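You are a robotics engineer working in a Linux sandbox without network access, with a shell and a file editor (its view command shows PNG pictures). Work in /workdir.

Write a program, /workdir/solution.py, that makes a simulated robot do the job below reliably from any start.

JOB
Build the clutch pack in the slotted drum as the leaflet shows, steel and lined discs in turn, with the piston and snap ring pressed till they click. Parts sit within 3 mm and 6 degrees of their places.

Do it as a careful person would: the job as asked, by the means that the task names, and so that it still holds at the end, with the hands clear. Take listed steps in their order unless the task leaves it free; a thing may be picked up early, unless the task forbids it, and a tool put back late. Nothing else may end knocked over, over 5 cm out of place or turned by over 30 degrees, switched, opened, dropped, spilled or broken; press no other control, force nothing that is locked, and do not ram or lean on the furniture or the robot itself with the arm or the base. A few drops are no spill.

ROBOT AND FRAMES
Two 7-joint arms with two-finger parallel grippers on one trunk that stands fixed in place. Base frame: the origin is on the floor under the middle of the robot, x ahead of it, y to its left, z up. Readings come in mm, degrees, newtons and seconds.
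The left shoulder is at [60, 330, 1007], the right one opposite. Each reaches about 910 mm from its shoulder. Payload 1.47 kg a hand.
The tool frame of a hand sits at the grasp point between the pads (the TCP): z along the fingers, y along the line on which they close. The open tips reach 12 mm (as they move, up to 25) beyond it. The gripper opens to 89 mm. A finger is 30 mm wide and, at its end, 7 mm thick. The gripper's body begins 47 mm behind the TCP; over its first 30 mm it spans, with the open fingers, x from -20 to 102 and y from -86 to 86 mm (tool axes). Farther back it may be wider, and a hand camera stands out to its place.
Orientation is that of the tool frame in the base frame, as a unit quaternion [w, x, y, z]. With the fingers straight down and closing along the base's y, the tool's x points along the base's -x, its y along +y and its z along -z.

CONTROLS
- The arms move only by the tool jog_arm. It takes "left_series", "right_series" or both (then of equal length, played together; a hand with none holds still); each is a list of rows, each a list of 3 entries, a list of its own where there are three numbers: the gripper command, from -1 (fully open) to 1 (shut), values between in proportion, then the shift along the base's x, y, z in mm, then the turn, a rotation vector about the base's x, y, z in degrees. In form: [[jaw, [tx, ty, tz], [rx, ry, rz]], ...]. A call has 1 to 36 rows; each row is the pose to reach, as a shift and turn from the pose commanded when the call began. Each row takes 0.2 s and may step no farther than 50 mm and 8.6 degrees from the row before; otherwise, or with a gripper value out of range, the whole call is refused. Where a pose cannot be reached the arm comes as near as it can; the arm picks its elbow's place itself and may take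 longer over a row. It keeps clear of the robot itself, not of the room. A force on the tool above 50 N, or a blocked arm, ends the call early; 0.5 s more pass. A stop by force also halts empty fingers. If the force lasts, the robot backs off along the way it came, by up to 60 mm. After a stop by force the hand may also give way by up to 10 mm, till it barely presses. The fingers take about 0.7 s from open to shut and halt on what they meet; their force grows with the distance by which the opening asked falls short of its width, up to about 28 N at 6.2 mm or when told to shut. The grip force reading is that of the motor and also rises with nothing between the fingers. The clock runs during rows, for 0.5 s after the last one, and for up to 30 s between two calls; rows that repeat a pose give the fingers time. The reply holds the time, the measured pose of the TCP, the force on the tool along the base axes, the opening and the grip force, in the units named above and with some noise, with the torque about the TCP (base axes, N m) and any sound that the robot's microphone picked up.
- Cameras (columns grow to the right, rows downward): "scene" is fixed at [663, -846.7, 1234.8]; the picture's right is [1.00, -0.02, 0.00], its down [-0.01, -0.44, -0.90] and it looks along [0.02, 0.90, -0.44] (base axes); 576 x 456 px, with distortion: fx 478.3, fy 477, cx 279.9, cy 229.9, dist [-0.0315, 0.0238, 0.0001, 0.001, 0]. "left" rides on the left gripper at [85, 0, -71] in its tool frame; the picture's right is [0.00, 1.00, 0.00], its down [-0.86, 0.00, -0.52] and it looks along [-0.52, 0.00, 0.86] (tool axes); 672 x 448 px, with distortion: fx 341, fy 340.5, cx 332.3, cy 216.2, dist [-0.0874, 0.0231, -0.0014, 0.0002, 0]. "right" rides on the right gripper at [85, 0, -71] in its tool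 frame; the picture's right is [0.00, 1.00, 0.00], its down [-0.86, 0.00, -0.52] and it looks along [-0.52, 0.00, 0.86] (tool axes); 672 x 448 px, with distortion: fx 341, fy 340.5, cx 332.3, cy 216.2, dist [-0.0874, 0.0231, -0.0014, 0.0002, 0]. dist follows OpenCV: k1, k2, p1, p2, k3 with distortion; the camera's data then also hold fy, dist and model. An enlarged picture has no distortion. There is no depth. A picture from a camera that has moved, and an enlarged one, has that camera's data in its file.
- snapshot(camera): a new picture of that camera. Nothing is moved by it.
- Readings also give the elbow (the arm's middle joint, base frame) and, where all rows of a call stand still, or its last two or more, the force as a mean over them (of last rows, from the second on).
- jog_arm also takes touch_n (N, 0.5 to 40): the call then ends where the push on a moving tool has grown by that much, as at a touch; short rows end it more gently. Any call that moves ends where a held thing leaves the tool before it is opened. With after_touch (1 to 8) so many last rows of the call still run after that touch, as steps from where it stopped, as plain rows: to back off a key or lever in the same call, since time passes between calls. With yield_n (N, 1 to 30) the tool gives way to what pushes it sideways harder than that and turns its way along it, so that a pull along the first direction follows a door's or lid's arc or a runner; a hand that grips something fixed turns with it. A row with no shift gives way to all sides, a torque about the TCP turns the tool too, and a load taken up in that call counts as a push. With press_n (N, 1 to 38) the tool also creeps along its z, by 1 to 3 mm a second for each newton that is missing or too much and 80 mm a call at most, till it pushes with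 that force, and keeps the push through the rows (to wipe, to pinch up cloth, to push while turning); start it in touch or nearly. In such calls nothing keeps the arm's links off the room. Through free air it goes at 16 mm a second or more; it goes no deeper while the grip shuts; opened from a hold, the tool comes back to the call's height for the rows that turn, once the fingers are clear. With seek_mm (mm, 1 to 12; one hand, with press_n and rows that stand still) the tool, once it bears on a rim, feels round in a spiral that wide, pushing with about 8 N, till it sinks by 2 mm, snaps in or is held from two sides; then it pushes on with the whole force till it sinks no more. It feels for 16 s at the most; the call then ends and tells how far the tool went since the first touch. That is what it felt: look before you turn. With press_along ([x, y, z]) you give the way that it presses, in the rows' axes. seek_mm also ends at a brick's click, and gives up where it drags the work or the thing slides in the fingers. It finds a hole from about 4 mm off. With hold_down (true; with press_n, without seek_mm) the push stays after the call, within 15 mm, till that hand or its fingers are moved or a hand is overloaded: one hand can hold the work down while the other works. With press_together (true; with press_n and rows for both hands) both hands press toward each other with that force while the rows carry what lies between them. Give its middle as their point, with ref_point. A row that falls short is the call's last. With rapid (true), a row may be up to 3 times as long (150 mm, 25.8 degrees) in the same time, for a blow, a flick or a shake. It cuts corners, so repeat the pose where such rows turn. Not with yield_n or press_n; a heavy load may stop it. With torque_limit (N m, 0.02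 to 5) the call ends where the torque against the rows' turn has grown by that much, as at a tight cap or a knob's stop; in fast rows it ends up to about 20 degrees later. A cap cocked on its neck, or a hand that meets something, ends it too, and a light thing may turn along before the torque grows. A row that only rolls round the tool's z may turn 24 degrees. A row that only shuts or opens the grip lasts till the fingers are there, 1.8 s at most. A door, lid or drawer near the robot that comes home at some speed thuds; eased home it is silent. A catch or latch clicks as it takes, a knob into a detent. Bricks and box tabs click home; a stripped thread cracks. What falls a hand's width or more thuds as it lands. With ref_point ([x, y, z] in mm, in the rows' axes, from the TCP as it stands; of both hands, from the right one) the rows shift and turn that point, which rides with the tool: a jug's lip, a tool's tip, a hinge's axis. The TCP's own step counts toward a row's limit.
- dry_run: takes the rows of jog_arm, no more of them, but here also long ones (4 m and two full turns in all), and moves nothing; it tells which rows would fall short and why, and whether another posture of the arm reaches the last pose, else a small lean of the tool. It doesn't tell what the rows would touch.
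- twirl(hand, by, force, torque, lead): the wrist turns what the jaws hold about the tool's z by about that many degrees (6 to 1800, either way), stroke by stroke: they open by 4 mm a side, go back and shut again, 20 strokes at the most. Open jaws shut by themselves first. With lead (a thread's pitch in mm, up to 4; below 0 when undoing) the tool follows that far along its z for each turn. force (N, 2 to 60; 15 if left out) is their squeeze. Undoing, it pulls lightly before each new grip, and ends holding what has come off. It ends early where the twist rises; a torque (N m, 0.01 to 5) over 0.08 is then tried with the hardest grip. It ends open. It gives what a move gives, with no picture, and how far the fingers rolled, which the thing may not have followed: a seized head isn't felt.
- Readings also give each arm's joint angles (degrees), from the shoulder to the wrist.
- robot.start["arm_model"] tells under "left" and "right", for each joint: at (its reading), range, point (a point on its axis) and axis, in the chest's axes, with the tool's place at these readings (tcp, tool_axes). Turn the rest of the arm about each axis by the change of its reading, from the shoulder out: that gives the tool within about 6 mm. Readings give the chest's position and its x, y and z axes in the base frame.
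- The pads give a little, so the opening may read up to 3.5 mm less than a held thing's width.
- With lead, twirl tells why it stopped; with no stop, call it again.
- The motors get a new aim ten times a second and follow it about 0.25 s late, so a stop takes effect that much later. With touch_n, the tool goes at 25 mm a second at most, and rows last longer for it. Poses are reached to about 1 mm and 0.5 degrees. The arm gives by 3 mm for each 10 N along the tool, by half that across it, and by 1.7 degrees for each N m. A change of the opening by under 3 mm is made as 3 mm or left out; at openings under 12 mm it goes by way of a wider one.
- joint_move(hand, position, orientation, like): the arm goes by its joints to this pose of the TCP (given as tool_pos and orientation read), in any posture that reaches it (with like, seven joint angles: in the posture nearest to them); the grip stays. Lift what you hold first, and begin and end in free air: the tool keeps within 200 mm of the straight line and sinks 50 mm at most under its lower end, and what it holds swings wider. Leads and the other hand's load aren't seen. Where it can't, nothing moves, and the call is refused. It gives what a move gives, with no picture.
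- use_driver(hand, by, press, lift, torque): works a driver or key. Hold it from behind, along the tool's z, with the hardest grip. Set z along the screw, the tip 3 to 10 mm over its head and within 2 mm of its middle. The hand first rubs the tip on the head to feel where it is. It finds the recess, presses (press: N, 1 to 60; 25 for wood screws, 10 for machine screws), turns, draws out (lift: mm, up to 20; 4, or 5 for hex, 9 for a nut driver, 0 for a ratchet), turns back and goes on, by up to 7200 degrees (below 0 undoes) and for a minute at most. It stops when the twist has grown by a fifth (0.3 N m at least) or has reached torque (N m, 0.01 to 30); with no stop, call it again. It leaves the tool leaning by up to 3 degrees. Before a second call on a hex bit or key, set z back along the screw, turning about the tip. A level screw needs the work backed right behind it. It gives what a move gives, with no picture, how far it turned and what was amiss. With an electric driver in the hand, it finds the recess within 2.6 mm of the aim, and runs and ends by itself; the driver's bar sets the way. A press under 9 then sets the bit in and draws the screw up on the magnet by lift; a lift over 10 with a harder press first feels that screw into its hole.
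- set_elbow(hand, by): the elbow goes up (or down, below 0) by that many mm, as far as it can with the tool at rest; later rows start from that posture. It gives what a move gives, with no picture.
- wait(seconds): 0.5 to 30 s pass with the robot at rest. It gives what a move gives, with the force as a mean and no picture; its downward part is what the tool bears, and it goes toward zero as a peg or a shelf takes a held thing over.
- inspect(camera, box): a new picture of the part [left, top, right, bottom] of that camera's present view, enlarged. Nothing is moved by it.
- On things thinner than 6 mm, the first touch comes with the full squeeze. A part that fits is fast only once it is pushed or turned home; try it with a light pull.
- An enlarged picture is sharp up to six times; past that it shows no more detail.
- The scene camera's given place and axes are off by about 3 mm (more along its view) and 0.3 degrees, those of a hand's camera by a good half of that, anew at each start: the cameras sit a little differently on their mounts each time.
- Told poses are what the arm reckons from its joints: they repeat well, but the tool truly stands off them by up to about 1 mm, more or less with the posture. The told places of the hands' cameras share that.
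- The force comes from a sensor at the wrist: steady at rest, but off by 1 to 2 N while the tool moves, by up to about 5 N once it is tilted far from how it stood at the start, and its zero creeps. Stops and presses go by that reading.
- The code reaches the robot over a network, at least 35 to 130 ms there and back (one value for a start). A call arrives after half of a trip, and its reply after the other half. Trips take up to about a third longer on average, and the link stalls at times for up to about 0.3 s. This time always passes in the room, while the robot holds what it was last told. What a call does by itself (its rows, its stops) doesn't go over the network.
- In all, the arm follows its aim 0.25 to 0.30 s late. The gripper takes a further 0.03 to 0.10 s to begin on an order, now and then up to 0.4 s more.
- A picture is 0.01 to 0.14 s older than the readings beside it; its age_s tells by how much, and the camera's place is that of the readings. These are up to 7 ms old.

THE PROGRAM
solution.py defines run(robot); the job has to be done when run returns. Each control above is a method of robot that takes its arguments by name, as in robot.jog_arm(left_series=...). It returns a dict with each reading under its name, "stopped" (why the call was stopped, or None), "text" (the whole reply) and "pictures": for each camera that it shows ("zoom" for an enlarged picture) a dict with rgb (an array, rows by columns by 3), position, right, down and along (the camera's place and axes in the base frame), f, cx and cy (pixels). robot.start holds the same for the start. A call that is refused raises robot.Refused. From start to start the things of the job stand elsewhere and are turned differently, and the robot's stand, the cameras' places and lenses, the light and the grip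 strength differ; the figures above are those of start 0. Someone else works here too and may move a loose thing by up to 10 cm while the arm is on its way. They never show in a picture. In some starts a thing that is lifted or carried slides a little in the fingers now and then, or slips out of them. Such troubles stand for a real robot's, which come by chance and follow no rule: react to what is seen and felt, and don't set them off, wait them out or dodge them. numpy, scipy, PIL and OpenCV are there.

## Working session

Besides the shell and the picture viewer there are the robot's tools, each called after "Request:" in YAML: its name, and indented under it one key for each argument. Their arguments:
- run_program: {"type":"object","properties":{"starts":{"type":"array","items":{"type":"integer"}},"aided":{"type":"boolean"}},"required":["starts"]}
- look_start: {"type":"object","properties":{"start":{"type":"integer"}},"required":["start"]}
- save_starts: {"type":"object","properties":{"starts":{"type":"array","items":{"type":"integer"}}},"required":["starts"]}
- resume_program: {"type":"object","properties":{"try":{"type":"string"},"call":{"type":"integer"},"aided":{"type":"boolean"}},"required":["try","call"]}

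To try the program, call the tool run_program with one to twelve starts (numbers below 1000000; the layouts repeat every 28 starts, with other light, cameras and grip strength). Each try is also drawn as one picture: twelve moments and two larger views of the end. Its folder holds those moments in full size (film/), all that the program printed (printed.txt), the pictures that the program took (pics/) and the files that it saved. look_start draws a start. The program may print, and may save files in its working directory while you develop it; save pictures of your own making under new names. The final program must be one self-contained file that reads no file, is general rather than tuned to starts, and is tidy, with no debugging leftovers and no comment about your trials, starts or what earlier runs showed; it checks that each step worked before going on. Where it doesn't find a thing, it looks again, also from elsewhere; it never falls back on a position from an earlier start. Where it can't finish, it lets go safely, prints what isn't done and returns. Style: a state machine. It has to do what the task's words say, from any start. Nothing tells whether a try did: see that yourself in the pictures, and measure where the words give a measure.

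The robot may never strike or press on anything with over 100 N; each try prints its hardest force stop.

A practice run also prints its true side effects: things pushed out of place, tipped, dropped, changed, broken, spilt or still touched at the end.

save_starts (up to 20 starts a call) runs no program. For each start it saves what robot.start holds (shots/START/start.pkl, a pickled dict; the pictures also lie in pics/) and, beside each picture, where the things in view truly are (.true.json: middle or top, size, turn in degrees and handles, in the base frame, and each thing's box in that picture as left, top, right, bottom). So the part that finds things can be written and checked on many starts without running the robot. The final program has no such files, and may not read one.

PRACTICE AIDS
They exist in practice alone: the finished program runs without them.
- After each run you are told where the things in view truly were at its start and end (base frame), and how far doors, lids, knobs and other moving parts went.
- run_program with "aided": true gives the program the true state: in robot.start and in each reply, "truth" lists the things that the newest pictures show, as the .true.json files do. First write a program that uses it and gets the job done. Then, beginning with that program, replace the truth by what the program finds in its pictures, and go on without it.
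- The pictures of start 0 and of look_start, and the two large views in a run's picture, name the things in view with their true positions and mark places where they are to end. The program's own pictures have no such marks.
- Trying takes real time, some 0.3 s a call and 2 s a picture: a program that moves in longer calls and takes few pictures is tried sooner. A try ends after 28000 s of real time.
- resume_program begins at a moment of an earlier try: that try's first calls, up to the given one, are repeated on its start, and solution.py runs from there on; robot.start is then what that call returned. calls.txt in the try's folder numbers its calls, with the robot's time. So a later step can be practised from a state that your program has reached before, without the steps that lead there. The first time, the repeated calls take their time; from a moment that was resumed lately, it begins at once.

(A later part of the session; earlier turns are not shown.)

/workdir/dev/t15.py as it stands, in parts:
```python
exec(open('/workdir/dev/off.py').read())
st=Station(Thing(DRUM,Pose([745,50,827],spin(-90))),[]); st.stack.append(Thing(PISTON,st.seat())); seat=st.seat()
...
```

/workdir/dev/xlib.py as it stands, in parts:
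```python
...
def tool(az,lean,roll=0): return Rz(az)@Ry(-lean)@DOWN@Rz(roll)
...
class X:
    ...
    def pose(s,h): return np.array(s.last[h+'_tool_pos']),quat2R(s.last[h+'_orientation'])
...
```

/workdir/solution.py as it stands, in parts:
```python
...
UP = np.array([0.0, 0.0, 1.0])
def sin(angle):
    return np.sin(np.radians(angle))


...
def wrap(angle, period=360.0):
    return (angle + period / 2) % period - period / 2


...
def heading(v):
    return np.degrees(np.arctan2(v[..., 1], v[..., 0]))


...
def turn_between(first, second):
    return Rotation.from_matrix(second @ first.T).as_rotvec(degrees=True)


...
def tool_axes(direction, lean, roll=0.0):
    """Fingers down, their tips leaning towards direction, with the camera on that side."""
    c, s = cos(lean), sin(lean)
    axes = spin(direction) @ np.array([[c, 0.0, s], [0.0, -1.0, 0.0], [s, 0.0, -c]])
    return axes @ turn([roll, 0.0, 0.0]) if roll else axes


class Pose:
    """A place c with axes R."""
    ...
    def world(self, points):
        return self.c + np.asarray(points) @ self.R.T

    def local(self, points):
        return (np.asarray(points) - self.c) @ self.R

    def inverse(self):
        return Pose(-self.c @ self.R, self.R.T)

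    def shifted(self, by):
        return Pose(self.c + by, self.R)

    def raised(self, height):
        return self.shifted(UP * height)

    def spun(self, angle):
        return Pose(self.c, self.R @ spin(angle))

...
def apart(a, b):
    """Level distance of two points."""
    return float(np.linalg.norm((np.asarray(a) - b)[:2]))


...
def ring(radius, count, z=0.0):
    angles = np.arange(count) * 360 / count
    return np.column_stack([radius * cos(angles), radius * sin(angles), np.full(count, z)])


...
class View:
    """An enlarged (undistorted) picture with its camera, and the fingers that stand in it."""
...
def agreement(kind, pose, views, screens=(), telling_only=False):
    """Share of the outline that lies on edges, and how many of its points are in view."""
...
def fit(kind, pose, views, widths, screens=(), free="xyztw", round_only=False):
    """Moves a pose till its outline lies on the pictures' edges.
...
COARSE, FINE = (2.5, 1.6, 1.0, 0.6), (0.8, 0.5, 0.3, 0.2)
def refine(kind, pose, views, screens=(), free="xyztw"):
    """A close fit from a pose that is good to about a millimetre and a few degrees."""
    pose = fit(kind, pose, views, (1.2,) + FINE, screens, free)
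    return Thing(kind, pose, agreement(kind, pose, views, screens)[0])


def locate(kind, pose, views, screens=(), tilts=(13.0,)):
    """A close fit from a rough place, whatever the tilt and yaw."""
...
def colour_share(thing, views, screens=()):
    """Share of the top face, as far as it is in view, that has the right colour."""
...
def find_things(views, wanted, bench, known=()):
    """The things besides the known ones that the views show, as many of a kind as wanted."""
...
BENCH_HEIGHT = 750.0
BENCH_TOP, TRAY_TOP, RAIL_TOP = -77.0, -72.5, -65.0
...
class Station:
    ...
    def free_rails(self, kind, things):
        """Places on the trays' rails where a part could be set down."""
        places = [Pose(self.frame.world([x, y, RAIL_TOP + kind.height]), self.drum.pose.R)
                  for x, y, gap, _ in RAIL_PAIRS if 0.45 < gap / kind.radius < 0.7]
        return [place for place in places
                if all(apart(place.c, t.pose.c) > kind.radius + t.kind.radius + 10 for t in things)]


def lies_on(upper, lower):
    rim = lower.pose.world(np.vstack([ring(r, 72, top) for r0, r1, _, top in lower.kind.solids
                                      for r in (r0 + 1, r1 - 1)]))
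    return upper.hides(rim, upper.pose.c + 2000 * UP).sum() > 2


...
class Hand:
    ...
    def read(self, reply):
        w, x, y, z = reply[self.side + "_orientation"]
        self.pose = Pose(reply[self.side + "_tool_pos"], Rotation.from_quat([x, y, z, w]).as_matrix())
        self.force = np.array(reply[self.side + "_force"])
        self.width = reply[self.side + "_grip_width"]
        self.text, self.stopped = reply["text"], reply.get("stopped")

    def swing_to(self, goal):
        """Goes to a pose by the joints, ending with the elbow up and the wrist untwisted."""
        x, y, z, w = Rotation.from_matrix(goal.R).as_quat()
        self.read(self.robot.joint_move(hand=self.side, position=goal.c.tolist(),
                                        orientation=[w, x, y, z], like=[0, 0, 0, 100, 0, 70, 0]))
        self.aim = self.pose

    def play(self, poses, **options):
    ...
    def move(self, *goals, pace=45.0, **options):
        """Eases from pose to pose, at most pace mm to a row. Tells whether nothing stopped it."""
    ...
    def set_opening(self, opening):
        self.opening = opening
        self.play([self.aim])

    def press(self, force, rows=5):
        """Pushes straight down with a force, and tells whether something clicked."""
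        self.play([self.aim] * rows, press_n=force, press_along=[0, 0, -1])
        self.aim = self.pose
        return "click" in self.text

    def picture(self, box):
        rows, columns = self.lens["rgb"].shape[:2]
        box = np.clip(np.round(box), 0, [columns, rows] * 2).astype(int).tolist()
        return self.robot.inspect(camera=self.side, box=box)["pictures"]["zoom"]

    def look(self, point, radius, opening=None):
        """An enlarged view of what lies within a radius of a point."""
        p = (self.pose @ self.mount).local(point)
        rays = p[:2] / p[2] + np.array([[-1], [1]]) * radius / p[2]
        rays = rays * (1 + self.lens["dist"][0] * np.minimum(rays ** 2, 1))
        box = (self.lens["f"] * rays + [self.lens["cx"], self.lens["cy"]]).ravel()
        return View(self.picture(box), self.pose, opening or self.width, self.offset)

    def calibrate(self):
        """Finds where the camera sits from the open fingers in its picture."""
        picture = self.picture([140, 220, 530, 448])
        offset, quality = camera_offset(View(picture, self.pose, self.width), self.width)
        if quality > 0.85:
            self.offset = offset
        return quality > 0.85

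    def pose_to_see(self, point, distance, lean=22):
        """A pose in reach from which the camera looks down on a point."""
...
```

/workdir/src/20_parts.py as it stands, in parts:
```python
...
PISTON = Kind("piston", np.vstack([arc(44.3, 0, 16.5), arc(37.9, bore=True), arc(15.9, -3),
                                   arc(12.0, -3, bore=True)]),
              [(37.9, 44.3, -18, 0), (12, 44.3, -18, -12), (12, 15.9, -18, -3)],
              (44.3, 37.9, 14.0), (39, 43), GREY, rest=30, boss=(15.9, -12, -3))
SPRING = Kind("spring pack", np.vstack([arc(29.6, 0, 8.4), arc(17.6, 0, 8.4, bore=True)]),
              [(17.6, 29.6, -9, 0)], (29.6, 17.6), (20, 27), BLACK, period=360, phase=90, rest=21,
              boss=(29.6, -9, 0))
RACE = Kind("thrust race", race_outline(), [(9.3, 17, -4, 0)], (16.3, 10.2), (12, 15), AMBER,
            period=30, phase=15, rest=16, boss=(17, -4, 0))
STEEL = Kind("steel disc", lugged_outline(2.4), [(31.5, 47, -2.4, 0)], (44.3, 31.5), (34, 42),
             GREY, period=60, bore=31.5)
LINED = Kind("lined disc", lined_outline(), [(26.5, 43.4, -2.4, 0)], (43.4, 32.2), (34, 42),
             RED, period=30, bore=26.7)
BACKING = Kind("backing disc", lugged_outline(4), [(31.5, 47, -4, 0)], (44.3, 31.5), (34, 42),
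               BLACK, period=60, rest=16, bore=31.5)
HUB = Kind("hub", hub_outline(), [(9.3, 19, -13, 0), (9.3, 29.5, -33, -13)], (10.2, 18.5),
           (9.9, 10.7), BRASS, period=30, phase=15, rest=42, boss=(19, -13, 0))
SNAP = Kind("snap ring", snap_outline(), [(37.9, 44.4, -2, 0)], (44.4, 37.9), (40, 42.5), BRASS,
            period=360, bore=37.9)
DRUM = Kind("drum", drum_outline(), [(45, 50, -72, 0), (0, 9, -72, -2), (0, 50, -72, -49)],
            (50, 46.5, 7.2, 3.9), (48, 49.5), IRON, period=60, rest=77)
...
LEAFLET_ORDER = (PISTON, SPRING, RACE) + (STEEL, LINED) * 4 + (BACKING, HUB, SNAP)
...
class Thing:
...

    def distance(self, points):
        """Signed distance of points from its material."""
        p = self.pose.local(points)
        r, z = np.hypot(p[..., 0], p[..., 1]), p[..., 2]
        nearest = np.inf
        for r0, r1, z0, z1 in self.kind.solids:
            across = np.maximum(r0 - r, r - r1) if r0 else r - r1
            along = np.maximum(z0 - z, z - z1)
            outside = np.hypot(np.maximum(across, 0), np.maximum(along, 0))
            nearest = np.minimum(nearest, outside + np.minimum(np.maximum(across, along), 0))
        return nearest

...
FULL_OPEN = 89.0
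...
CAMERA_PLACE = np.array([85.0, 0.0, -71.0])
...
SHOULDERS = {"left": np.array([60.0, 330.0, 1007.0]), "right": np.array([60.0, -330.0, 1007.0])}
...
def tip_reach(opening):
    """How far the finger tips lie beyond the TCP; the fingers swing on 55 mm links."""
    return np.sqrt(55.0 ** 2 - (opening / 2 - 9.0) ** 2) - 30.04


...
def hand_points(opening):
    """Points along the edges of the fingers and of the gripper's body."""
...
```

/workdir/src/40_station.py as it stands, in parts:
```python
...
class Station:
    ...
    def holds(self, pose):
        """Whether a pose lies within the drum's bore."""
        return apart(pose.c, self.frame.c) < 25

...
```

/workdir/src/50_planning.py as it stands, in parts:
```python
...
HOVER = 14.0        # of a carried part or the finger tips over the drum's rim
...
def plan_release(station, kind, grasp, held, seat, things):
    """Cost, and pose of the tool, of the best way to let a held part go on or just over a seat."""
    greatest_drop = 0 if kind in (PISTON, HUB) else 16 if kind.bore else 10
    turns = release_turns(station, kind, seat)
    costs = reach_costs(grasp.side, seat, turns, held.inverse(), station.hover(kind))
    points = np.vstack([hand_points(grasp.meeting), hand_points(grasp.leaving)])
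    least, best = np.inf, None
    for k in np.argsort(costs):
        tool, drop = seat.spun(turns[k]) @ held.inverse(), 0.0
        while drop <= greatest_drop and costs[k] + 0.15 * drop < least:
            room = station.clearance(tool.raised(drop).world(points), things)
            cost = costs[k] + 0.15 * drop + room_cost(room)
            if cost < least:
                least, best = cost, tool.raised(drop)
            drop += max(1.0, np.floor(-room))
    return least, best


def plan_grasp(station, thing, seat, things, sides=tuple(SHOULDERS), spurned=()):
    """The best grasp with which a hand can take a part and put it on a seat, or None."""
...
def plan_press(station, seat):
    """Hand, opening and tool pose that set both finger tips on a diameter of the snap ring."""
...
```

```bash
cd /workdir && python3 - <<'EOF'
def edit(f,*pairs):
    s=open(f).read()
    for a,b in pairs:
        assert a in s,(f,a)
        s=s.replace(a,b)
    open(f,'w').write(s)
edit('src/50_planning.py',("np.vstack([hand_points(grasp.meeting), hand_points(grasp.leaving)])","np.vstack([hand_points(grasp.meeting), hand_points(grasp.leaving - 2)])"))
EOF
cat > dev/ed.py <<'EOF'
def edit(f,*pairs):
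    f='/workdir/src/'+f if '/' not in f else f
    s=open(f).read()
    for a,b in pairs:
        assert a in s,(f,a)
        s=s.replace(a,b)
    open(f,'w').write(s)
EOF
cat > src/70_job.py <<'EOF'
# ---------------------------------------------------------------------------------------------
# The job, as a state machine: each state is a method that gives the next one
# ---------------------------------------------------------------------------------------------
TOUCH = 4.0             # push that ends a guarded move
CLICK_FORCES = (30.0, 38.0)
MOST_TRIES = 14         # for one step of the leaflet
GOOD_FIT = 0.45


class Job:
    def __init__(self, robot):
        self.hands = {side: Hand(robot, side) for side in SHOULDERS}
        self.hand = None            # the one at work; the other is parked
        self.station = None
        self.drum_seen = {}         # where each hand finds the drum
        self.loose = []
        self.thing = self.seat = self.grasp = self.held = self.release = None
        self.tries = self.searches = 0
        self.spurned = []           # poses of the tool in which a grasp failed

    def run(self):
        state = self.prepare
        while state is not None:
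            try:
                state = state()
            except self.hands["left"].robot.Refused as refusal:
                print(f"Refused: {refusal}")
                state = None if state in (self.give_up, self.finish) else self.give_up

    # -- Helpers ------------------------------------------------------------------------------
    @property
    def due(self):
        return LEAFLET_ORDER[len(self.station.stack)]

    @property
    def others(self):
        return [thing for thing in self.loose if thing is not self.thing]

    @property
    def safe_height(self):
        return (self.station.frame.c[2] if self.station else BENCH_HEIGHT + DRUM.rest) + HOVER

    def lifted(self, pose):
        """The pose, raised till the hand and what it holds clear everything on the bench."""
        lowest = pose.world(hand_points(round(self.hand.opening)))[:, 2].min()
        if self.held is not None:
            lowest = min(lowest, Thing(self.thing.kind, pose @ self.held).lowest())
        return pose.raised(max(self.safe_height - lowest, 0))

    def travel(self, goal):
        pace = 45 if self.held is None else 28
        if np.linalg.norm(turn_between(self.hand.aim.R, goal.R)) < 5 > apart(self.hand.aim.c, goal.c):
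            return self.hand.move(goal, pace=pace)
        return self.hand.move(self.lifted(self.hand.aim), self.lifted(goal), goal, pace=pace)

    def use(self, side):
        if self.hand is not None and self.hand.side != side:
            self.park()
        self.hand = self.hands[side]

    def park(self):
        self.travel(Pose([450, 1.2 * SHOULDERS[self.hand.side][1], 1020], tool_axes(0, 20)))
        self.hand = None

    def look_from_above(self, point, radius):
        self.hand.opening = FULL_OPEN
        self.travel(self.hand.pose_to_see(point, 200))
        return self.hand.look(point, radius)

    def drum_shift(self):
        """How far this hand finds the drum from where the station has it."""
        return self.drum_seen[self.hand.side] - self.station.frame.c

    def find_in_hand(self, expected):
        """Sets held to the part's pose in the tool's frame, or to None. Gives the view."""
        hand, kind = self.hand, self.thing.kind
        expected = hand.pose @ expected
        view = hand.look(expected.c - 10 * UP, 62, self.grasp.meeting + 2)
        fits = [refine(kind, fit(kind, expected, [view], widths), [view]) for widths in ((), COARSE)]
        if max(thing.score for thing in fits) < 0.55:
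            fits.append(locate(kind, expected, [view]))
        thing = max(fits, key=lambda t: t.score)
        there = thing.score > GOOD_FIT and np.linalg.norm(thing.pose.c - expected.c) < 12
        self.held = hand.pose.inverse() @ thing.pose if there else None
        return view

    def sits_well(self, thing):
        off = self.seat.shifted(self.drum_shift()).inverse() @ thing.pose
        turned = thing.kind.outline[:, 7].any() and abs(wrap(off.yaw, thing.kind.period)) > 4.5
        return np.hypot(*off.c[:2]) < 2.6 and abs(off.c[2]) < 2.2 and off.tilt < 4.5 and not turned

    # -- States -------------------------------------------------------------------------------
    def prepare(self):
        for side, hand in self.hands.items():
            y = SHOULDERS[side][1]
            hand.swing_to(Pose([600, y, 1030], tool_axes(0, 30)))
            hand.set_opening(FULL_OPEN)
            for x in (640, 560, 500):
                if hand.calibrate():
                    break
                hand.move(Pose([x, y, 1060], hand.aim.R))
        return self.survey

    def survey(self):
        """Looks over the bench with both hands; a repeated search looks from other places."""
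        views, shift = [], (0, 40, -40)[self.searches % 3]
        for side in sorted(self.hands, key=lambda s: self.hands[s] is not self.hand):
            self.use(side)
            self.hand.opening = FULL_OPEN
            for y in np.sign(SHOULDERS[side][1]) * (np.array([70, 240, 410, 580]) + shift / 2):
                axes = tool_axes(0, 30)
                self.travel(Pose([650 + shift, y, 1180] - axes @ CAMERA_PLACE, axes))
                views.append(View(self.hand.picture([110, 0, 562, 330]), self.hand.pose,
                                  self.hand.width, self.hand.offset))
            self.park()
        self.searches += 1
        if self.station is None:
            drums = find_things(views, {DRUM: 1}, BENCH_HEIGHT)
            if not drums or not self.measure_drum(drums[0], views):
                return self.survey if self.searches < 3 else self.give_up
        station = self.station
        wanted = Counter(LEAFLET_ORDER[len(station.stack):])
        self.loose = find_things(views, wanted, station.frame.c[2] + BENCH_TOP, [station.drum])
        self.loose = [thing for thing in self.loose if not station.holds(thing.pose)]
        return self.choose

    def measure_drum(self, drum, views):
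        for side in self.hands:
            self.use(side)
            close = [self.look_from_above(drum.pose.c, 66)]
            self.travel(self.hand.pose_to_see(drum.pose.c, 150, lean=10).shifted([30, 0, 0]))
            close.append(self.hand.look(drum.pose.c, 62))
            drum = locate(DRUM, drum.pose, close)
            if drum.score < GOOD_FIT:
                return False
            self.drum_seen[side] = drum.pose.c
        drum.pose.c = np.mean(list(self.drum_seen.values()), 0)
        self.station = Station(drum, views)
        return True

    def choose(self):
        """Picks the next part of the leaflet, or else the thing that lies on it."""
        station = self.station
        if len(station.stack) == len(LEAFLET_ORDER):
            return self.finish
        self.tries += 1
        if self.tries > MOST_TRIES:
            return self.give_up
        wanted = [thing for thing in self.loose if thing.kind is self.due]
        free = [thing for thing in self.loose
                if not any(lies_on(other, thing) for other in self.loose if other is not thing)]
        for self.thing in sorted(set(wanted) & set(free), key=lambda t: apart(t.pose.c, station.frame.c)):
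            self.seat = station.seat()
            self.grasp = plan_grasp(station, self.thing, self.seat, self.others)
            if self.grasp:
                return self.examine
        if not wanted and self.searches < 1:
            return self.survey
        for self.thing in sorted(free, key=lambda t: -t.pose.c[2]):
            if any(apart(self.thing.pose.c, t.pose.c) < 90 for t in wanted) or (
                    not wanted and self.thing.kind is HUB and self.searches == 1):
                if self.plan_aside():
                    return self.examine
        return self.survey if self.searches < 4 else self.give_up

    def plan_aside(self):
        places = self.station.free_rails(self.thing.kind, self.loose)
        for self.seat in sorted(places, key=lambda place: apart(place.c, self.thing.pose.c)):
            self.grasp = plan_grasp(self.station, self.thing, self.seat, self.others)
            if self.grasp:
                return True
        return False

    def examine(self):
        """Measures the part from above and from just over it, and settles on a grasp."""
        self.use(self.grasp.side)
        hand, thing = self.hand, self.thing
        screens = [other for other in self.others if lies_on(other, thing)]
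        views = [self.look_from_above(thing.pose.c, thing.kind.radius + 22)]
        seen = locate(thing.kind, thing.pose, views, screens)
        for _ in range(3):
            if seen.score < GOOD_FIT or colour_share(seen, views[-1:], screens) < 0.4:
                break
            thing.pose = seen.pose
            self.grasp = plan_grasp(self.station, thing, self.seat, self.others, [hand.side],
                                    self.spurned)
            if self.grasp is None:
                return self.choose
            over = thing.pose.shifted(32 * thing.pose.R[:, 2]) @ self.grasp.tool
            if len(views) > 1 and np.linalg.norm(turn_between(hand.aim.R, over.R)) < 12:
                return self.take
            hand.opening = self.grasp.coming
            self.travel(over)
            views = [views[0], hand.look(thing.pose.c, thing.kind.radius + 10)]
            seen = max(refine(thing.kind, thing.pose, views, screens),
                       locate(thing.kind, thing.pose, views, screens), key=lambda t: t.score)
            seen.score = min(seen.score, 0.1 + agreement(thing.kind, seen.pose, views[1:], screens)[0])
        self.searches = 0
        return self.survey

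    def take(self):
        hand, thing, grasp = self.hand, self.thing, self.grasp
        at, out = thing.pose @ grasp.tool, thing.pose.R[:, 2]
        hand.opening = grasp.coming
        hand.move(at.shifted(18 * out))
        hand.move(at, pace=6, touch_n=TOUCH)
        short = (hand.pose.c - at.c) @ out
        if hand.stopped and short > 0:
            hand.move(hand.aim.shifted(0.8 * out))
        if short < 2:
            hand.set_opening(grasp.holding)
            gripped = hand.pose.inverse() @ thing.pose
            if hand.move(hand.aim.shifted(10 * out), hand.aim.raised(28), pace=10):
                self.find_in_hand(gripped)
            if self.held is not None:
                return self.carry
            hand.move(at.shifted(5 * out), touch_n=TOUCH)
            hand.set_opening(grasp.coming)
        hand.move(hand.aim.shifted(25 * out))
        self.spurned.append(at)
        return self.examine if len(self.spurned) % 3 else self.choose

    def carry(self):
        """Brings the part over its seat and sees how it lies in the fingers there."""
        hand, kind, station = self.hand, self.thing.kind, self.station
        seat = self.seat.shifted(self.drum_shift()) if station.holds(self.seat) else self.seat
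        for looks in range(4):
            self.release = plan_release(station, kind, self.grasp, self.held, seat, self.others)[1]
            if self.release is None:
                return self.put_back
            over = self.lifted(self.release)
            if looks and np.linalg.norm(turn_between(hand.aim.R, over.R)) < 8:
                return self.lower
            self.travel(over)
            self.find_in_hand(self.held)
            if self.held is None:
                return self.recover
        return self.put_back

    def lower(self):
        hand, kind, release = self.hand, self.thing.kind, self.release
        hand.move(self.lifted(release), pace=10)
        hand.move(release, pace=6, touch_n=TOUCH)
        if kind is HUB and self.station.holds(self.seat):
            self.mesh()
        if hand.pose.c[2] - release.c[2] > 3:
            self.tries += 1
            hand.move(self.lifted(hand.aim), pace=10)
            return self.carry if self.tries <= MOST_TRIES else self.put_back
        if kind is PISTON and self.station.holds(self.seat):
            any(hand.press(force) for force in CLICK_FORCES)
        return self.let_go

    def mesh(self):
        """Rocks the hub to and fro, with a light push, till its splines pass the discs' teeth."""
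        hand = self.hand
        for swing in (3, 5, 7, 9):
            if hand.pose.c[2] - self.release.c[2] < 1.5:
                break
            axis = Pose(self.release.world(self.held.c))
            level = self.release.raised(hand.aim.c[2] - self.release.c[2])
            hand.play([axis.spun(swing * sin(phase)) @ axis.inverse() @ level
                       for phase in range(0, 721, 45)], press_n=7, press_along=[0, 0, -1])

    def let_go(self):
        hand = self.hand
        hand.set_opening(self.grasp.leaving)
        self.held = None
        hand.move(self.lifted(hand.aim), pace=12)
        if self.station.holds(self.seat):
            return self.check
        self.thing.pose, self.searches = self.seat, 0
        return self.choose

    def see_in_drum(self):
        """The due part as it lies in the drum, or None."""
        hand, kind, station = self.hand, self.due, self.station
        seat = station.seat().shifted(self.drum_shift())
        hand.set_opening(FULL_OPEN)
        views = [hand.look(seat.c, 58), self.look_from_above(seat.c, 60)]
        screens = [Thing(DRUM, station.drum.pose.shifted(self.drum_shift())),
                   *[thing for thing in station.stack if thing.kind is HUB]]
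        thing = refine(kind, fit(kind, seat, views, COARSE[1:], screens), views, screens)
        if thing.score < 0.6 or not self.sits_well(thing):
            thing = max([thing] + [locate(kind, seat.raised(rise), views, screens) for rise in (0, 15, 30)],
                        key=lambda t: t.score)
        return thing if thing.score > 0.35 and colour_share(thing, views, screens) > 0.4 else None

    def check(self):
        thing = self.see_in_drum()
        self.loose = self.others
        if thing is None:
            self.searches = 0
            return self.survey
        if not self.sits_well(thing):
            self.loose.append(thing)
            return self.choose
        return self.press_ring if thing.kind is SNAP else self.step_done

    def press_ring(self):
        side, opening, at = plan_press(self.station, self.seat)
        self.use(side)
        hand, at = self.hand, at.shifted(self.drum_shift())
        hand.opening = opening
        self.travel(self.lifted(at))
        hand.move(at.raised(-2), pace=5, touch_n=TOUCH)
        clicked = any(hand.press(force) for force in CLICK_FORCES)
        hand.move(self.lifted(hand.aim), pace=12)
        self.tries += 1
        return self.step_done if clicked else self.check if self.tries <= MOST_TRIES else self.give_up

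    def step_done(self):
        print(f"Step {len(self.station.stack) + 1}: the {self.due.name} is in.")
        self.station.stack.append(Thing(self.due, self.station.seat()))
        self.tries = self.searches = 0
        self.spurned = []
        return self.choose

    def put_back(self):
        """Sets down a part that can't go in as it is held, to take it anew."""
        return self.give_up

    def recover(self):
        """A part has left the fingers: it may lie in the drum or anywhere on the bench."""
        self.hand.move(self.lifted(self.hand.aim))
        self.seat = self.station.seat()
        self.travel(self.hand.pose_to_see(self.seat.c, 160))
        return self.check

    def give_up(self):
        if self.held is not None:
            self.hand.move(self.hand.aim.raised(-100), pace=6, touch_n=TOUCH)
            self.hand.set_opening(self.grasp.leaving)
            self.held = None
        done = len(self.station.stack) if self.station else 0
        print("Not done: " + ", ".join(kind.name for kind in LEAFLET_ORDER[done:]) + ".")
        return self.finish

    def finish(self):
        if self.hand is not None:
            self.park()


def run(robot):
    Job(robot).run()
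EOF
python3 - <<'EOF'
import sys; sys.path.insert(0,'/workdir/dev')
from ed import edit
edit('20_parts.py',('''    def distance(self, points):''','''    def lowest(self):
        return self.pose.world(ring(self.kind.radius, 24, -self.kind.height))[:, 2].min()

    def distance(self, points):'''))
EOF
cat > dev/debug.py <<'EOF'


# ======== development layer ========
import builtins, pickle, time, traceback
_log = open('log.txt', 'w', buffering=1)
def log(*a): builtins.print(*a, file=_log)
def print(*a): log('PRINT', *a); (builtins.print(*a) if not str(a[0]).startswith('Step') else None)
np.set_printoptions(precision=1, suppress=True, linewidth=170)
NAMES = {'apply piston': PISTON, 'return spring pack': SPRING, 'needle thrust race': RACE, 'lugged steel disc': STEEL, 'lined disc': LINED, 'thick backing disc': BACKING, 'splined hub': HUB, 'snap ring': SNAP, 'slotted drum': DRUM}
DBG = {'truth': [], 'n': 0, 't': 0, 'views': [], 'pics': 0}
class Spy:
    def __init__(s, r): s.r = r; s.start = r.start; s.Refused = r.Refused
    def __getattr__(s, name):
        def call(**kw):
            rep = getattr(s.r, name)(**kw); DBG['n'] += 1; DBG['t'] = rep.get('time', DBG['t'])
            if rep.get('truth') is not None and rep.get('pictures'): DBG['truth'] = rep['truth']
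            if name == 'jog_arm':
                h = 'left' if 'left_series' in kw else 'right'
                extra = {k: str(v)[:110] for k, v in rep.items() if not k.startswith(('left_', 'right_', 'chest')) and k not in ('text', 'pictures', 'truth', 'time') and v is not None}
                opts = {k: v for k, v in kw.items() if 'series' not in k and k != 'press_along'}
                if extra or opts or len(kw[h + '_series']) == 1:
                    log(f"   #{DBG['n']} {h[0]}", opts, rep[h + '_tool_pos'], 'F', rep[h + '_force'], 'w', rep[h + '_grip_width'], 'g', rep[h + '_finger_force'], extra or '')
            return rep
        return call
def vs_truth(t):
    mid = t.pose.world([0, 0, -t.kind.height / 2])
    c = [u for u in DBG['truth'] if NAMES.get(u['name']) is t.kind]
    if not c: return ''
    u = min(c, key=lambda u: np.linalg.norm(mid - u['centre']))
    return f"TRUE {u['centre']} t{u['tilt']} y{u['yaw']:.0f} err {mid - u['centre']}"
def show(t): return 'None' if t is None else f"{t.kind.name[:6]} {t.pose.c} t{t.pose.tilt:.1f} y{t.pose.yaw:.1f} s{t.score:.2f}"
def showg(g):
    if g is None: return 'no grasp'
    return f"{g.side[0]} lean {np.degrees(np.arccos(-g.tool.R[2, 2])):.0f} depth {-g.tool.world([-15, 0, tip_reach(g.meeting)])[2]:.0f} w{g.meeting} cost {g.cost:.1f}"
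def _wrap(name):
    f = getattr(Job, name)
    def g(self, *a):
        state = name not in ('find_in_hand', 'see_in_drum', 'measure_drum')
        if state: log(f"#{DBG['n']} t={DBG['t']:.0f} {name}")
        t0 = time.process_time(); r = f(self, *a); cpu = time.process_time() - t0
        if name == 'survey' and self.station: log('   ', *[f"{t.kind.name[:4]}{self.station.frame.local(t.pose.c).round().astype(int).tolist()}t{t.pose.tilt:.0f}s{t.score:.2f}".replace(' ','') for t in self.loose])
        if name == 'prepare': log('   ', [h.offset for h in self.hands.values()])
        if name == 'measure_drum': log('    drum', r, self.drum_seen, self.station and round(self.station.frame.yaw, 2))
        if name == 'examine': log('   ', show(self.thing), vs_truth(self.thing), showg(self.grasp), f'dir {heading((self.thing.pose @ self.grasp.tool).R[:, 0]):.0f}' if self.grasp else '')
        if name == 'find_in_hand':
            if self.held is None: log('    NOT HELD', vs_truth(Thing(self.thing.kind, self.hand.pose @ a[0])))
            else:
                d = self.grasp.tool @ self.held; t = Thing(self.thing.kind, self.hand.pose @ self.held)
                log('    held', d.c, turn_between(np.eye(3), d.R), f's{agreement(t.kind, t.pose, [r])[0]:.2f} tilt {t.pose.tilt:.1f} yaw {t.pose.yaw:.1f}', vs_truth(t))
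        if name == 'carry' and self.release is not None and self.held is not None: log(f"    drop {(self.release @ self.held).c[2] - self.seat.c[2]:.1f} dir {heading(self.release.R[:, 0]):.0f} to", self.release.c)
        if name == 'see_in_drum':
            log('    seen', show(r), r and (r.pose.c - self.station.seat().c - self.drum_shift()), vs_truth(r or Thing(self.due, self.station.seat())))
        if cpu > 4: log(f'    cpu {cpu:.0f}')
        return r
    g.__name__ = name; setattr(Job, name, g)
for _n in [n for n, f in vars(Job).items() if callable(f) and n not in ('__init__', 'run', 'lifted', 'travel', 'use', 'park', 'look_from_above', 'drum_shift', 'sits_well')]: _wrap(_n)
_View = View.__init__
def _view(self, picture, tool=None, opening=FULL_OPEN, offset=np.zeros(3)):
    _View(self, picture, tool, opening, offset)
    p = {k: v for k, v in picture.items() if k != 'rgb'}
    pickle.dump((p, cv2.imencode('.jpg', self.rgb[..., ::-1], [1, 96])[1], tool.c, tool.R, opening, offset, DBG['truth']), open(f"v{DBG['n']:04d}.pkl", 'wb'))
View.__init__ = _view
def run(robot):
    t0 = time.time(); job = Job(Spy(robot))
    try: job.run()
    except Exception: log(traceback.format_exc()); raise
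    log('real', round(time.time() - t0), 'cpu', round(time.process_time()))
EOF
cat > dev/build.sh <<'EOF'
#!/bin/bash
cd /workdir; cat src/*.py > solution.py
if [ "$1" != "final" ]; then cat dev/debug.py >> solution.py; [ -n "$1" ] && cat dev/$1 >> solution.py; fi
cd /tmp && python3 -m py_compile /workdir/solution.py && wc -l /workdir/solution.py
EOF
bash dev/build.sh
```

```text
1382 /workdir/solution.py
```

Request:
run_program:
  starts: [2]
  aided: true

```text
start 2: the program ran to its end; ended at 124 s after 54 calls; force stops 0; side effects: none; picture: runs/014_start2/film.png
truly, at the start (base frame, mm): return spring pack middle [585.0, -20.0, 766.0], turned -93.0 degrees; needle thrust race middle [590.0, -92.0, 764.0], turned -90.0 degrees; lugged steel disc middle [620.0, 100.0, 763.0], turned -57.0 degrees; lined disc middle [617.0, -204.0, 763.0], turned -87.0 degrees; lugged steel disc middle [769.0, 87.0, 763.0], turned -64.0 degrees; lined disc middle [759.0, -211.0, 763.0], turned -96.0 degrees; lugged steel disc middle [620.0, 230.0, 763.0], turned -54.0 degrees; lined disc middle [619.0, -339.0, 763.0], turned -87.0 degrees; lugged steel disc middle [755.0, 230.0, 763.0], turned -62.0 degrees; lined disc middle [756.0, -329.0, 763.0], turned -92.0 degrees; thick backing disc middle [619.0, 374.0, 764.0], turned -73.0 degrees; splined hub middle [646.0, -438.0, 781.0], turned 179.0 degrees; apply piston middle [733.0, 304.0, 772.0], turned -41.0 degrees; snap ring middle [620.0, -460.0, 763.0], turned -90.0 degrees; slotted drum middle [745.0, -50.0, 791.0], turned -90.0 degrees
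truly, at the end (base frame, mm): return spring pack middle [585.0, -20.0, 766.0], turned -93.0 degrees; needle thrust race middle [590.0, -92.0, 764.0], turned -90.0 degrees; lugged steel disc middle [620.0, 100.0, 763.0], turned -57.0 degrees; lined disc middle [617.0, -204.0, 763.0], turned -87.0 degrees; lugged steel disc middle [769.0, 87.0, 763.0], turned -64.0 degrees; lined disc middle [759.0, -211.0, 763.0], turned -96.0 degrees; lugged steel disc middle [620.0, 230.0, 763.0], turned -54.0 degrees; lined disc middle [619.0, -339.0, 763.0], turned -87.0 degrees; lugged steel disc middle [755.0, 230.0, 763.0], turned -62.0 degrees; lined disc middle [756.0, -329.0, 763.0], turned -92.0 degrees; thick backing disc middle [619.0, 374.0, 764.0], turned -73.0 degrees; splined hub middle [646.0, -438.0, 781.0], turned 179.0 degrees; apply piston middle [745.0, -51.0, 789.0], turned -67.0 degrees; snap ring middle [620.0, -460.0, 763.0], turned -90.0 degrees
Not done: piston, spring pack, thrust race, steel disc, lined disc, steel disc, lined disc, steel disc, lined disc, steel disc, lined disc, backing disc, hub, snap ring.
```

```bash
cd /workdir; d=$(ls -d runs/0*_start2 | tail -1); wc -l $d/log.txt; head -70 $d/log.txt | cut -c1-260
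```

```text
53 runs/014_start2/log.txt
#0 t=0 prepare
   #2 l {} [599.8, 329.7, 1029.7] F [-0.7, -0.1, -0.4] w 88.7 g 0.0 {"left joints allow a turn about the tool's z of": '[180.0, -180.0]'}
   #5 r {} [599.9, -330.1, 1030.6] F [-0.4, 0.2, 0.0] w 88.7 g 0.1 {"right joints allow a turn about the tool's z of": '[180.0, -180.0]'}
    [array([-0.6, -2.1,  1.5]), array([ 2.9,  0.6, -5.3])]
#6 t=9 survey
   #7 l {} [612.1, 70.1, 1076.2] F [-0.7, -0.2, -0.3] w 88.7 g 0.2 {"left joints allow a turn about the tool's z of": '[220.0, -130.0]'}
   #9 l {} [612.1, 240.4, 1076.3] F [-0.9, -0.3, -0.6] w 88.7 g 0.1 {"left joints allow a turn about the tool's z of": '[190.0, -160.0]'}
   #11 l {} [612.4, 410.7, 1075.9] F [-0.5, -0.1, -0.3] w 88.7 g 0.0 {"left joints allow a turn about the tool's z of": '[160.0, -190.0]'}
   #13 l {} [612.1, 580.6, 1076.3] F [-0.5, -0.1, -0.3] w 88.7 g 0.0 {"left joints allow a turn about the tool's z of": '[130.0, -210.0]'}
   #15 l {} [450.1, 396.8, 1020.7] F [-0.3, 0.1, -0.2] w 88.7 g 0.0 {"left joints allow a turn about the tool's z of": '[210.0, -230.0]'}
   #16 r {} [611.9, -69.5, 1076.3] F [-0.2, 0.3, -0.3] w 88.7 g 0.0 {"right joints allow a turn about the tool's z of": '[130.0, -220.0]'}
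   #18 r {} [611.7, -240.0, 1075.4] F [-0.1, 0.3, 0.2] w 88.7 g 0.2 {"right joints allow a turn about the tool's z of": '[160.0, -190.0]'}
   #20 r {} [611.6, -410.0, 1076.0] F [-0.3, 0.3, -0.2] w 88.7 g 0.1 {"right joints allow a turn about the tool's z of": '[190.0, -160.0]'}
   #22 r {} [611.8, -580.0, 1075.3] F [-0.2, 0.2, 0.0] w 88.7 g 0.0 {"right joints allow a turn about the tool's z of": '[210.0, -130.0]'}
   #24 r {} [450.0, -395.6, 1020.0] F [-0.4, 0.0, 0.0] w 88.7 g 0.0 {"right joints allow a turn about the tool's z of": '[230.0, -210.0]'}
   #25 l {} [694.5, -21.7, 931.9] F [-0.3, -0.2, -0.5] w 88.7 g 0.2 {"left joints allow a turn about the tool's z of": '[200.0, -190.0]'}
   #27 l {} [731.5, -27.2, 896.3] F [-0.3, -0.3, -0.5] w 88.7 g 0.0 {'left hand out of reach, approached as far as the arm can': 'row 4 (row 4: the arm is stretched; short by 7.0 mm and 1.0 degrees)', "left joints allow a turn about the tool's z of": '[180.0, 
   #29 l {} [449.6, 396.4, 1021.0] F [-0.3, -0.3, -0.7] w 88.7 g 0.0 {"left joints allow a turn about the tool's z of": '[210.0, -230.0]'}
   #30 r {} [691.5, -72.9, 928.8] F [-0.3, 0.0, 0.2] w 88.7 g 0.1 {"right joints allow a turn about the tool's z of": '[200.0, -200.0]'}
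   #32 r {} [734.0, -68.1, 889.3] F [-0.4, 0.1, -0.1] w 88.7 g 0.0 {"right joints allow a turn about the tool's z of": '[190.0, -190.0]'}
    drum True {'left': array([744.9, -51.5, 826.9]), 'right': array([745.6, -49.2, 827.1])} 0.1
    pist[-12,353,-46]t1s0.70 back[-125,423,-61]t0s0.74 stee[-125,279,-64]t0s0.73 spri[-160,31,-55]t1s0.72 line[-125,-287,-63]t1s0.70 stee[-125,150,-63]t1s0.68 line[12,-277,-62]t1s0.68 line[-128,-152,-62]t1s0.66 line[14,-160,-62]t0s0.66 snap[-125,-409,-62]t2s0.
    cpu 32
#33 t=58 choose
#33 t=58 examine
   #34 r {} [449.6, -395.6, 1019.4] F [-0.6, 0.2, 0.0] w 88.7 g 0.1 {"right joints allow a turn about the tool's z of": '[230.0, -210.0]'}
   #35 l {} [675.8, 305.0, 883.8] F [-0.4, -0.4, -0.1] w 88.7 g 0.0 {"left joints allow a turn about the tool's z of": '[210.0, -210.0]'}
   #37 l {} [731.2, 304.6, 830.6] F [-0.3, -0.2, -0.4] w 40.0 g 0.0 {"left joints allow a turn about the tool's z of": '[210.0, -210.0]'}
    piston [733.1 303.  780.7] t0.8 y0.5 s0.70 TRUE [733.0, 304.0, 772.0] t2 y-41 err [ 0.1 -1.1 -0.3] l lean 21 depth 11 w32 cost 4.1 dir 1
#38 t=96 take
   #39 l {} [731.7, 303.1, 816.7] F [-0.2, 0.3, -0.3] w 40.3 g 0.1 {"left joints allow a turn about the tool's z of": '[210.0, -210.0]'}
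   #40 l {'touch_n': 4.0} [731.9, 303.2, 798.6] F [-0.3, -0.1, -0.2] w 40.0 g 0.1 {"left joints allow a turn about the tool's z of": '[210.0, -210.0]'}
   #41 l {} [731.9, 303.2, 798.7] F [-0.4, -0.1, -0.1] w 33.9 g 27.7 {"left joints allow a turn about the tool's z of": '[210.0, -210.0]'}
   #42 l {} [731.7, 303.2, 826.6] F [-0.2, -0.2, -1.9] w 33.9 g 28.1 {"left joints allow a turn about the tool's z of": '[210.0, -200.0]'}
    held [ 0.  -0.2 -0.2] [-1.2 -1.   0. ] s0.77 tilt 1.9 yaw 0.5 TRUE [733.0, 304.0, 800.0] t2 y-41 err [ 0.1 -1.5  0.2]
#43 t=102 carry
   #44 l {} [743.7, -50.9, 877.0] F [0.0, -0.1, -2.0] w 33.9 g 28.4 {"left joints allow a turn about the tool's z of": '[180.0, -200.0]'}
    held [ 0.9  0.1 -0.5] [-1.  -0.8  0. ] s0.77 tilt 0.5 yaw -40.0 TRUE [745.0, -50.0, 851.0] t0 y-81 err [ 0.4 -1.6 -0.8]
   #46 l {} [742.9, -50.5, 877.1] F [-0.1, -0.4, -2.1] w 33.9 g 28.4 {"left joints allow a turn about the tool's z of": '[190.0, -190.0]'}
    held [ 0.5 -0.1 -0.5] [-1.  -0.6  0. ] s0.78 tilt 0.3 yaw -30.0 TRUE [744.0, -50.0, 851.0] t0 y-72 err [ 0.3 -1.  -0.7]
   #48 l {} [743.3, -50.5, 877.2] F [0.0, -0.2, -1.7] w 33.6 g 28.3 {"left joints allow a turn about the tool's z of": '[180.0, -200.0]'}
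    held [ 1.1  0.2 -0.9] [-0.5 -0.5  0. ] s0.77 tilt 0.3 yaw -40.1 TRUE [745.0, -50.0, 850.0] t0 y-77 err [ 0.3 -1.5  0.1]
   #50 l {} [742.8, -51.2, 877.7] F [-0.3, -0.3, -1.9] w 33.6 g 27.9 {"left joints allow a turn about the tool's z of": '[190.0, -190.0]'}
    held [ 1.1  0.2 -1. ] [-0.6 -0.4  0. ] s0.77 tilt 0.3 yaw -30.1 TRUE [745.0, -51.0, 851.0] t0 y-67 err [-0.1 -0.9 -0.6]
    drop -0.3 dir -30 to [742.8 -50.7 814. ]
#51 t=113 put_back
#51 t=113 give_up
   #52 l {'touch_n': 4.0} [743.0, -50.9, 816.1] F [0.2, -0.3, -0.1] w 33.6 g 27.7 {'stopped': 'stopped in row 17 (left hand): the force on the tool changed by as much as was asked; the commanded pose now l', "left joints allow a turn about the tool's z of": '[
   #53 l {} [743.1, -50.9, 816.2] F [0.1, -0.3, -0.3] w 36.8 g 0.1 {"left joints allow a turn about the tool's z of": '[190.0, -190.0]'}
PRINT Not done: piston, spring pack, thrust race, steel disc, lined disc, steel disc, lined disc, steel disc, lined disc, steel disc, lined disc, backing disc, hub, snap ring.
#53 t=118 finish
   #54 l {} [449.3, 395.8, 1019.9] F [-0.1, -0.3, -0.4] w 36.8 g 0.1 {"left joints allow a turn about the tool's z of": '[210.0, -230.0]'}
real 125 cpu 34
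```

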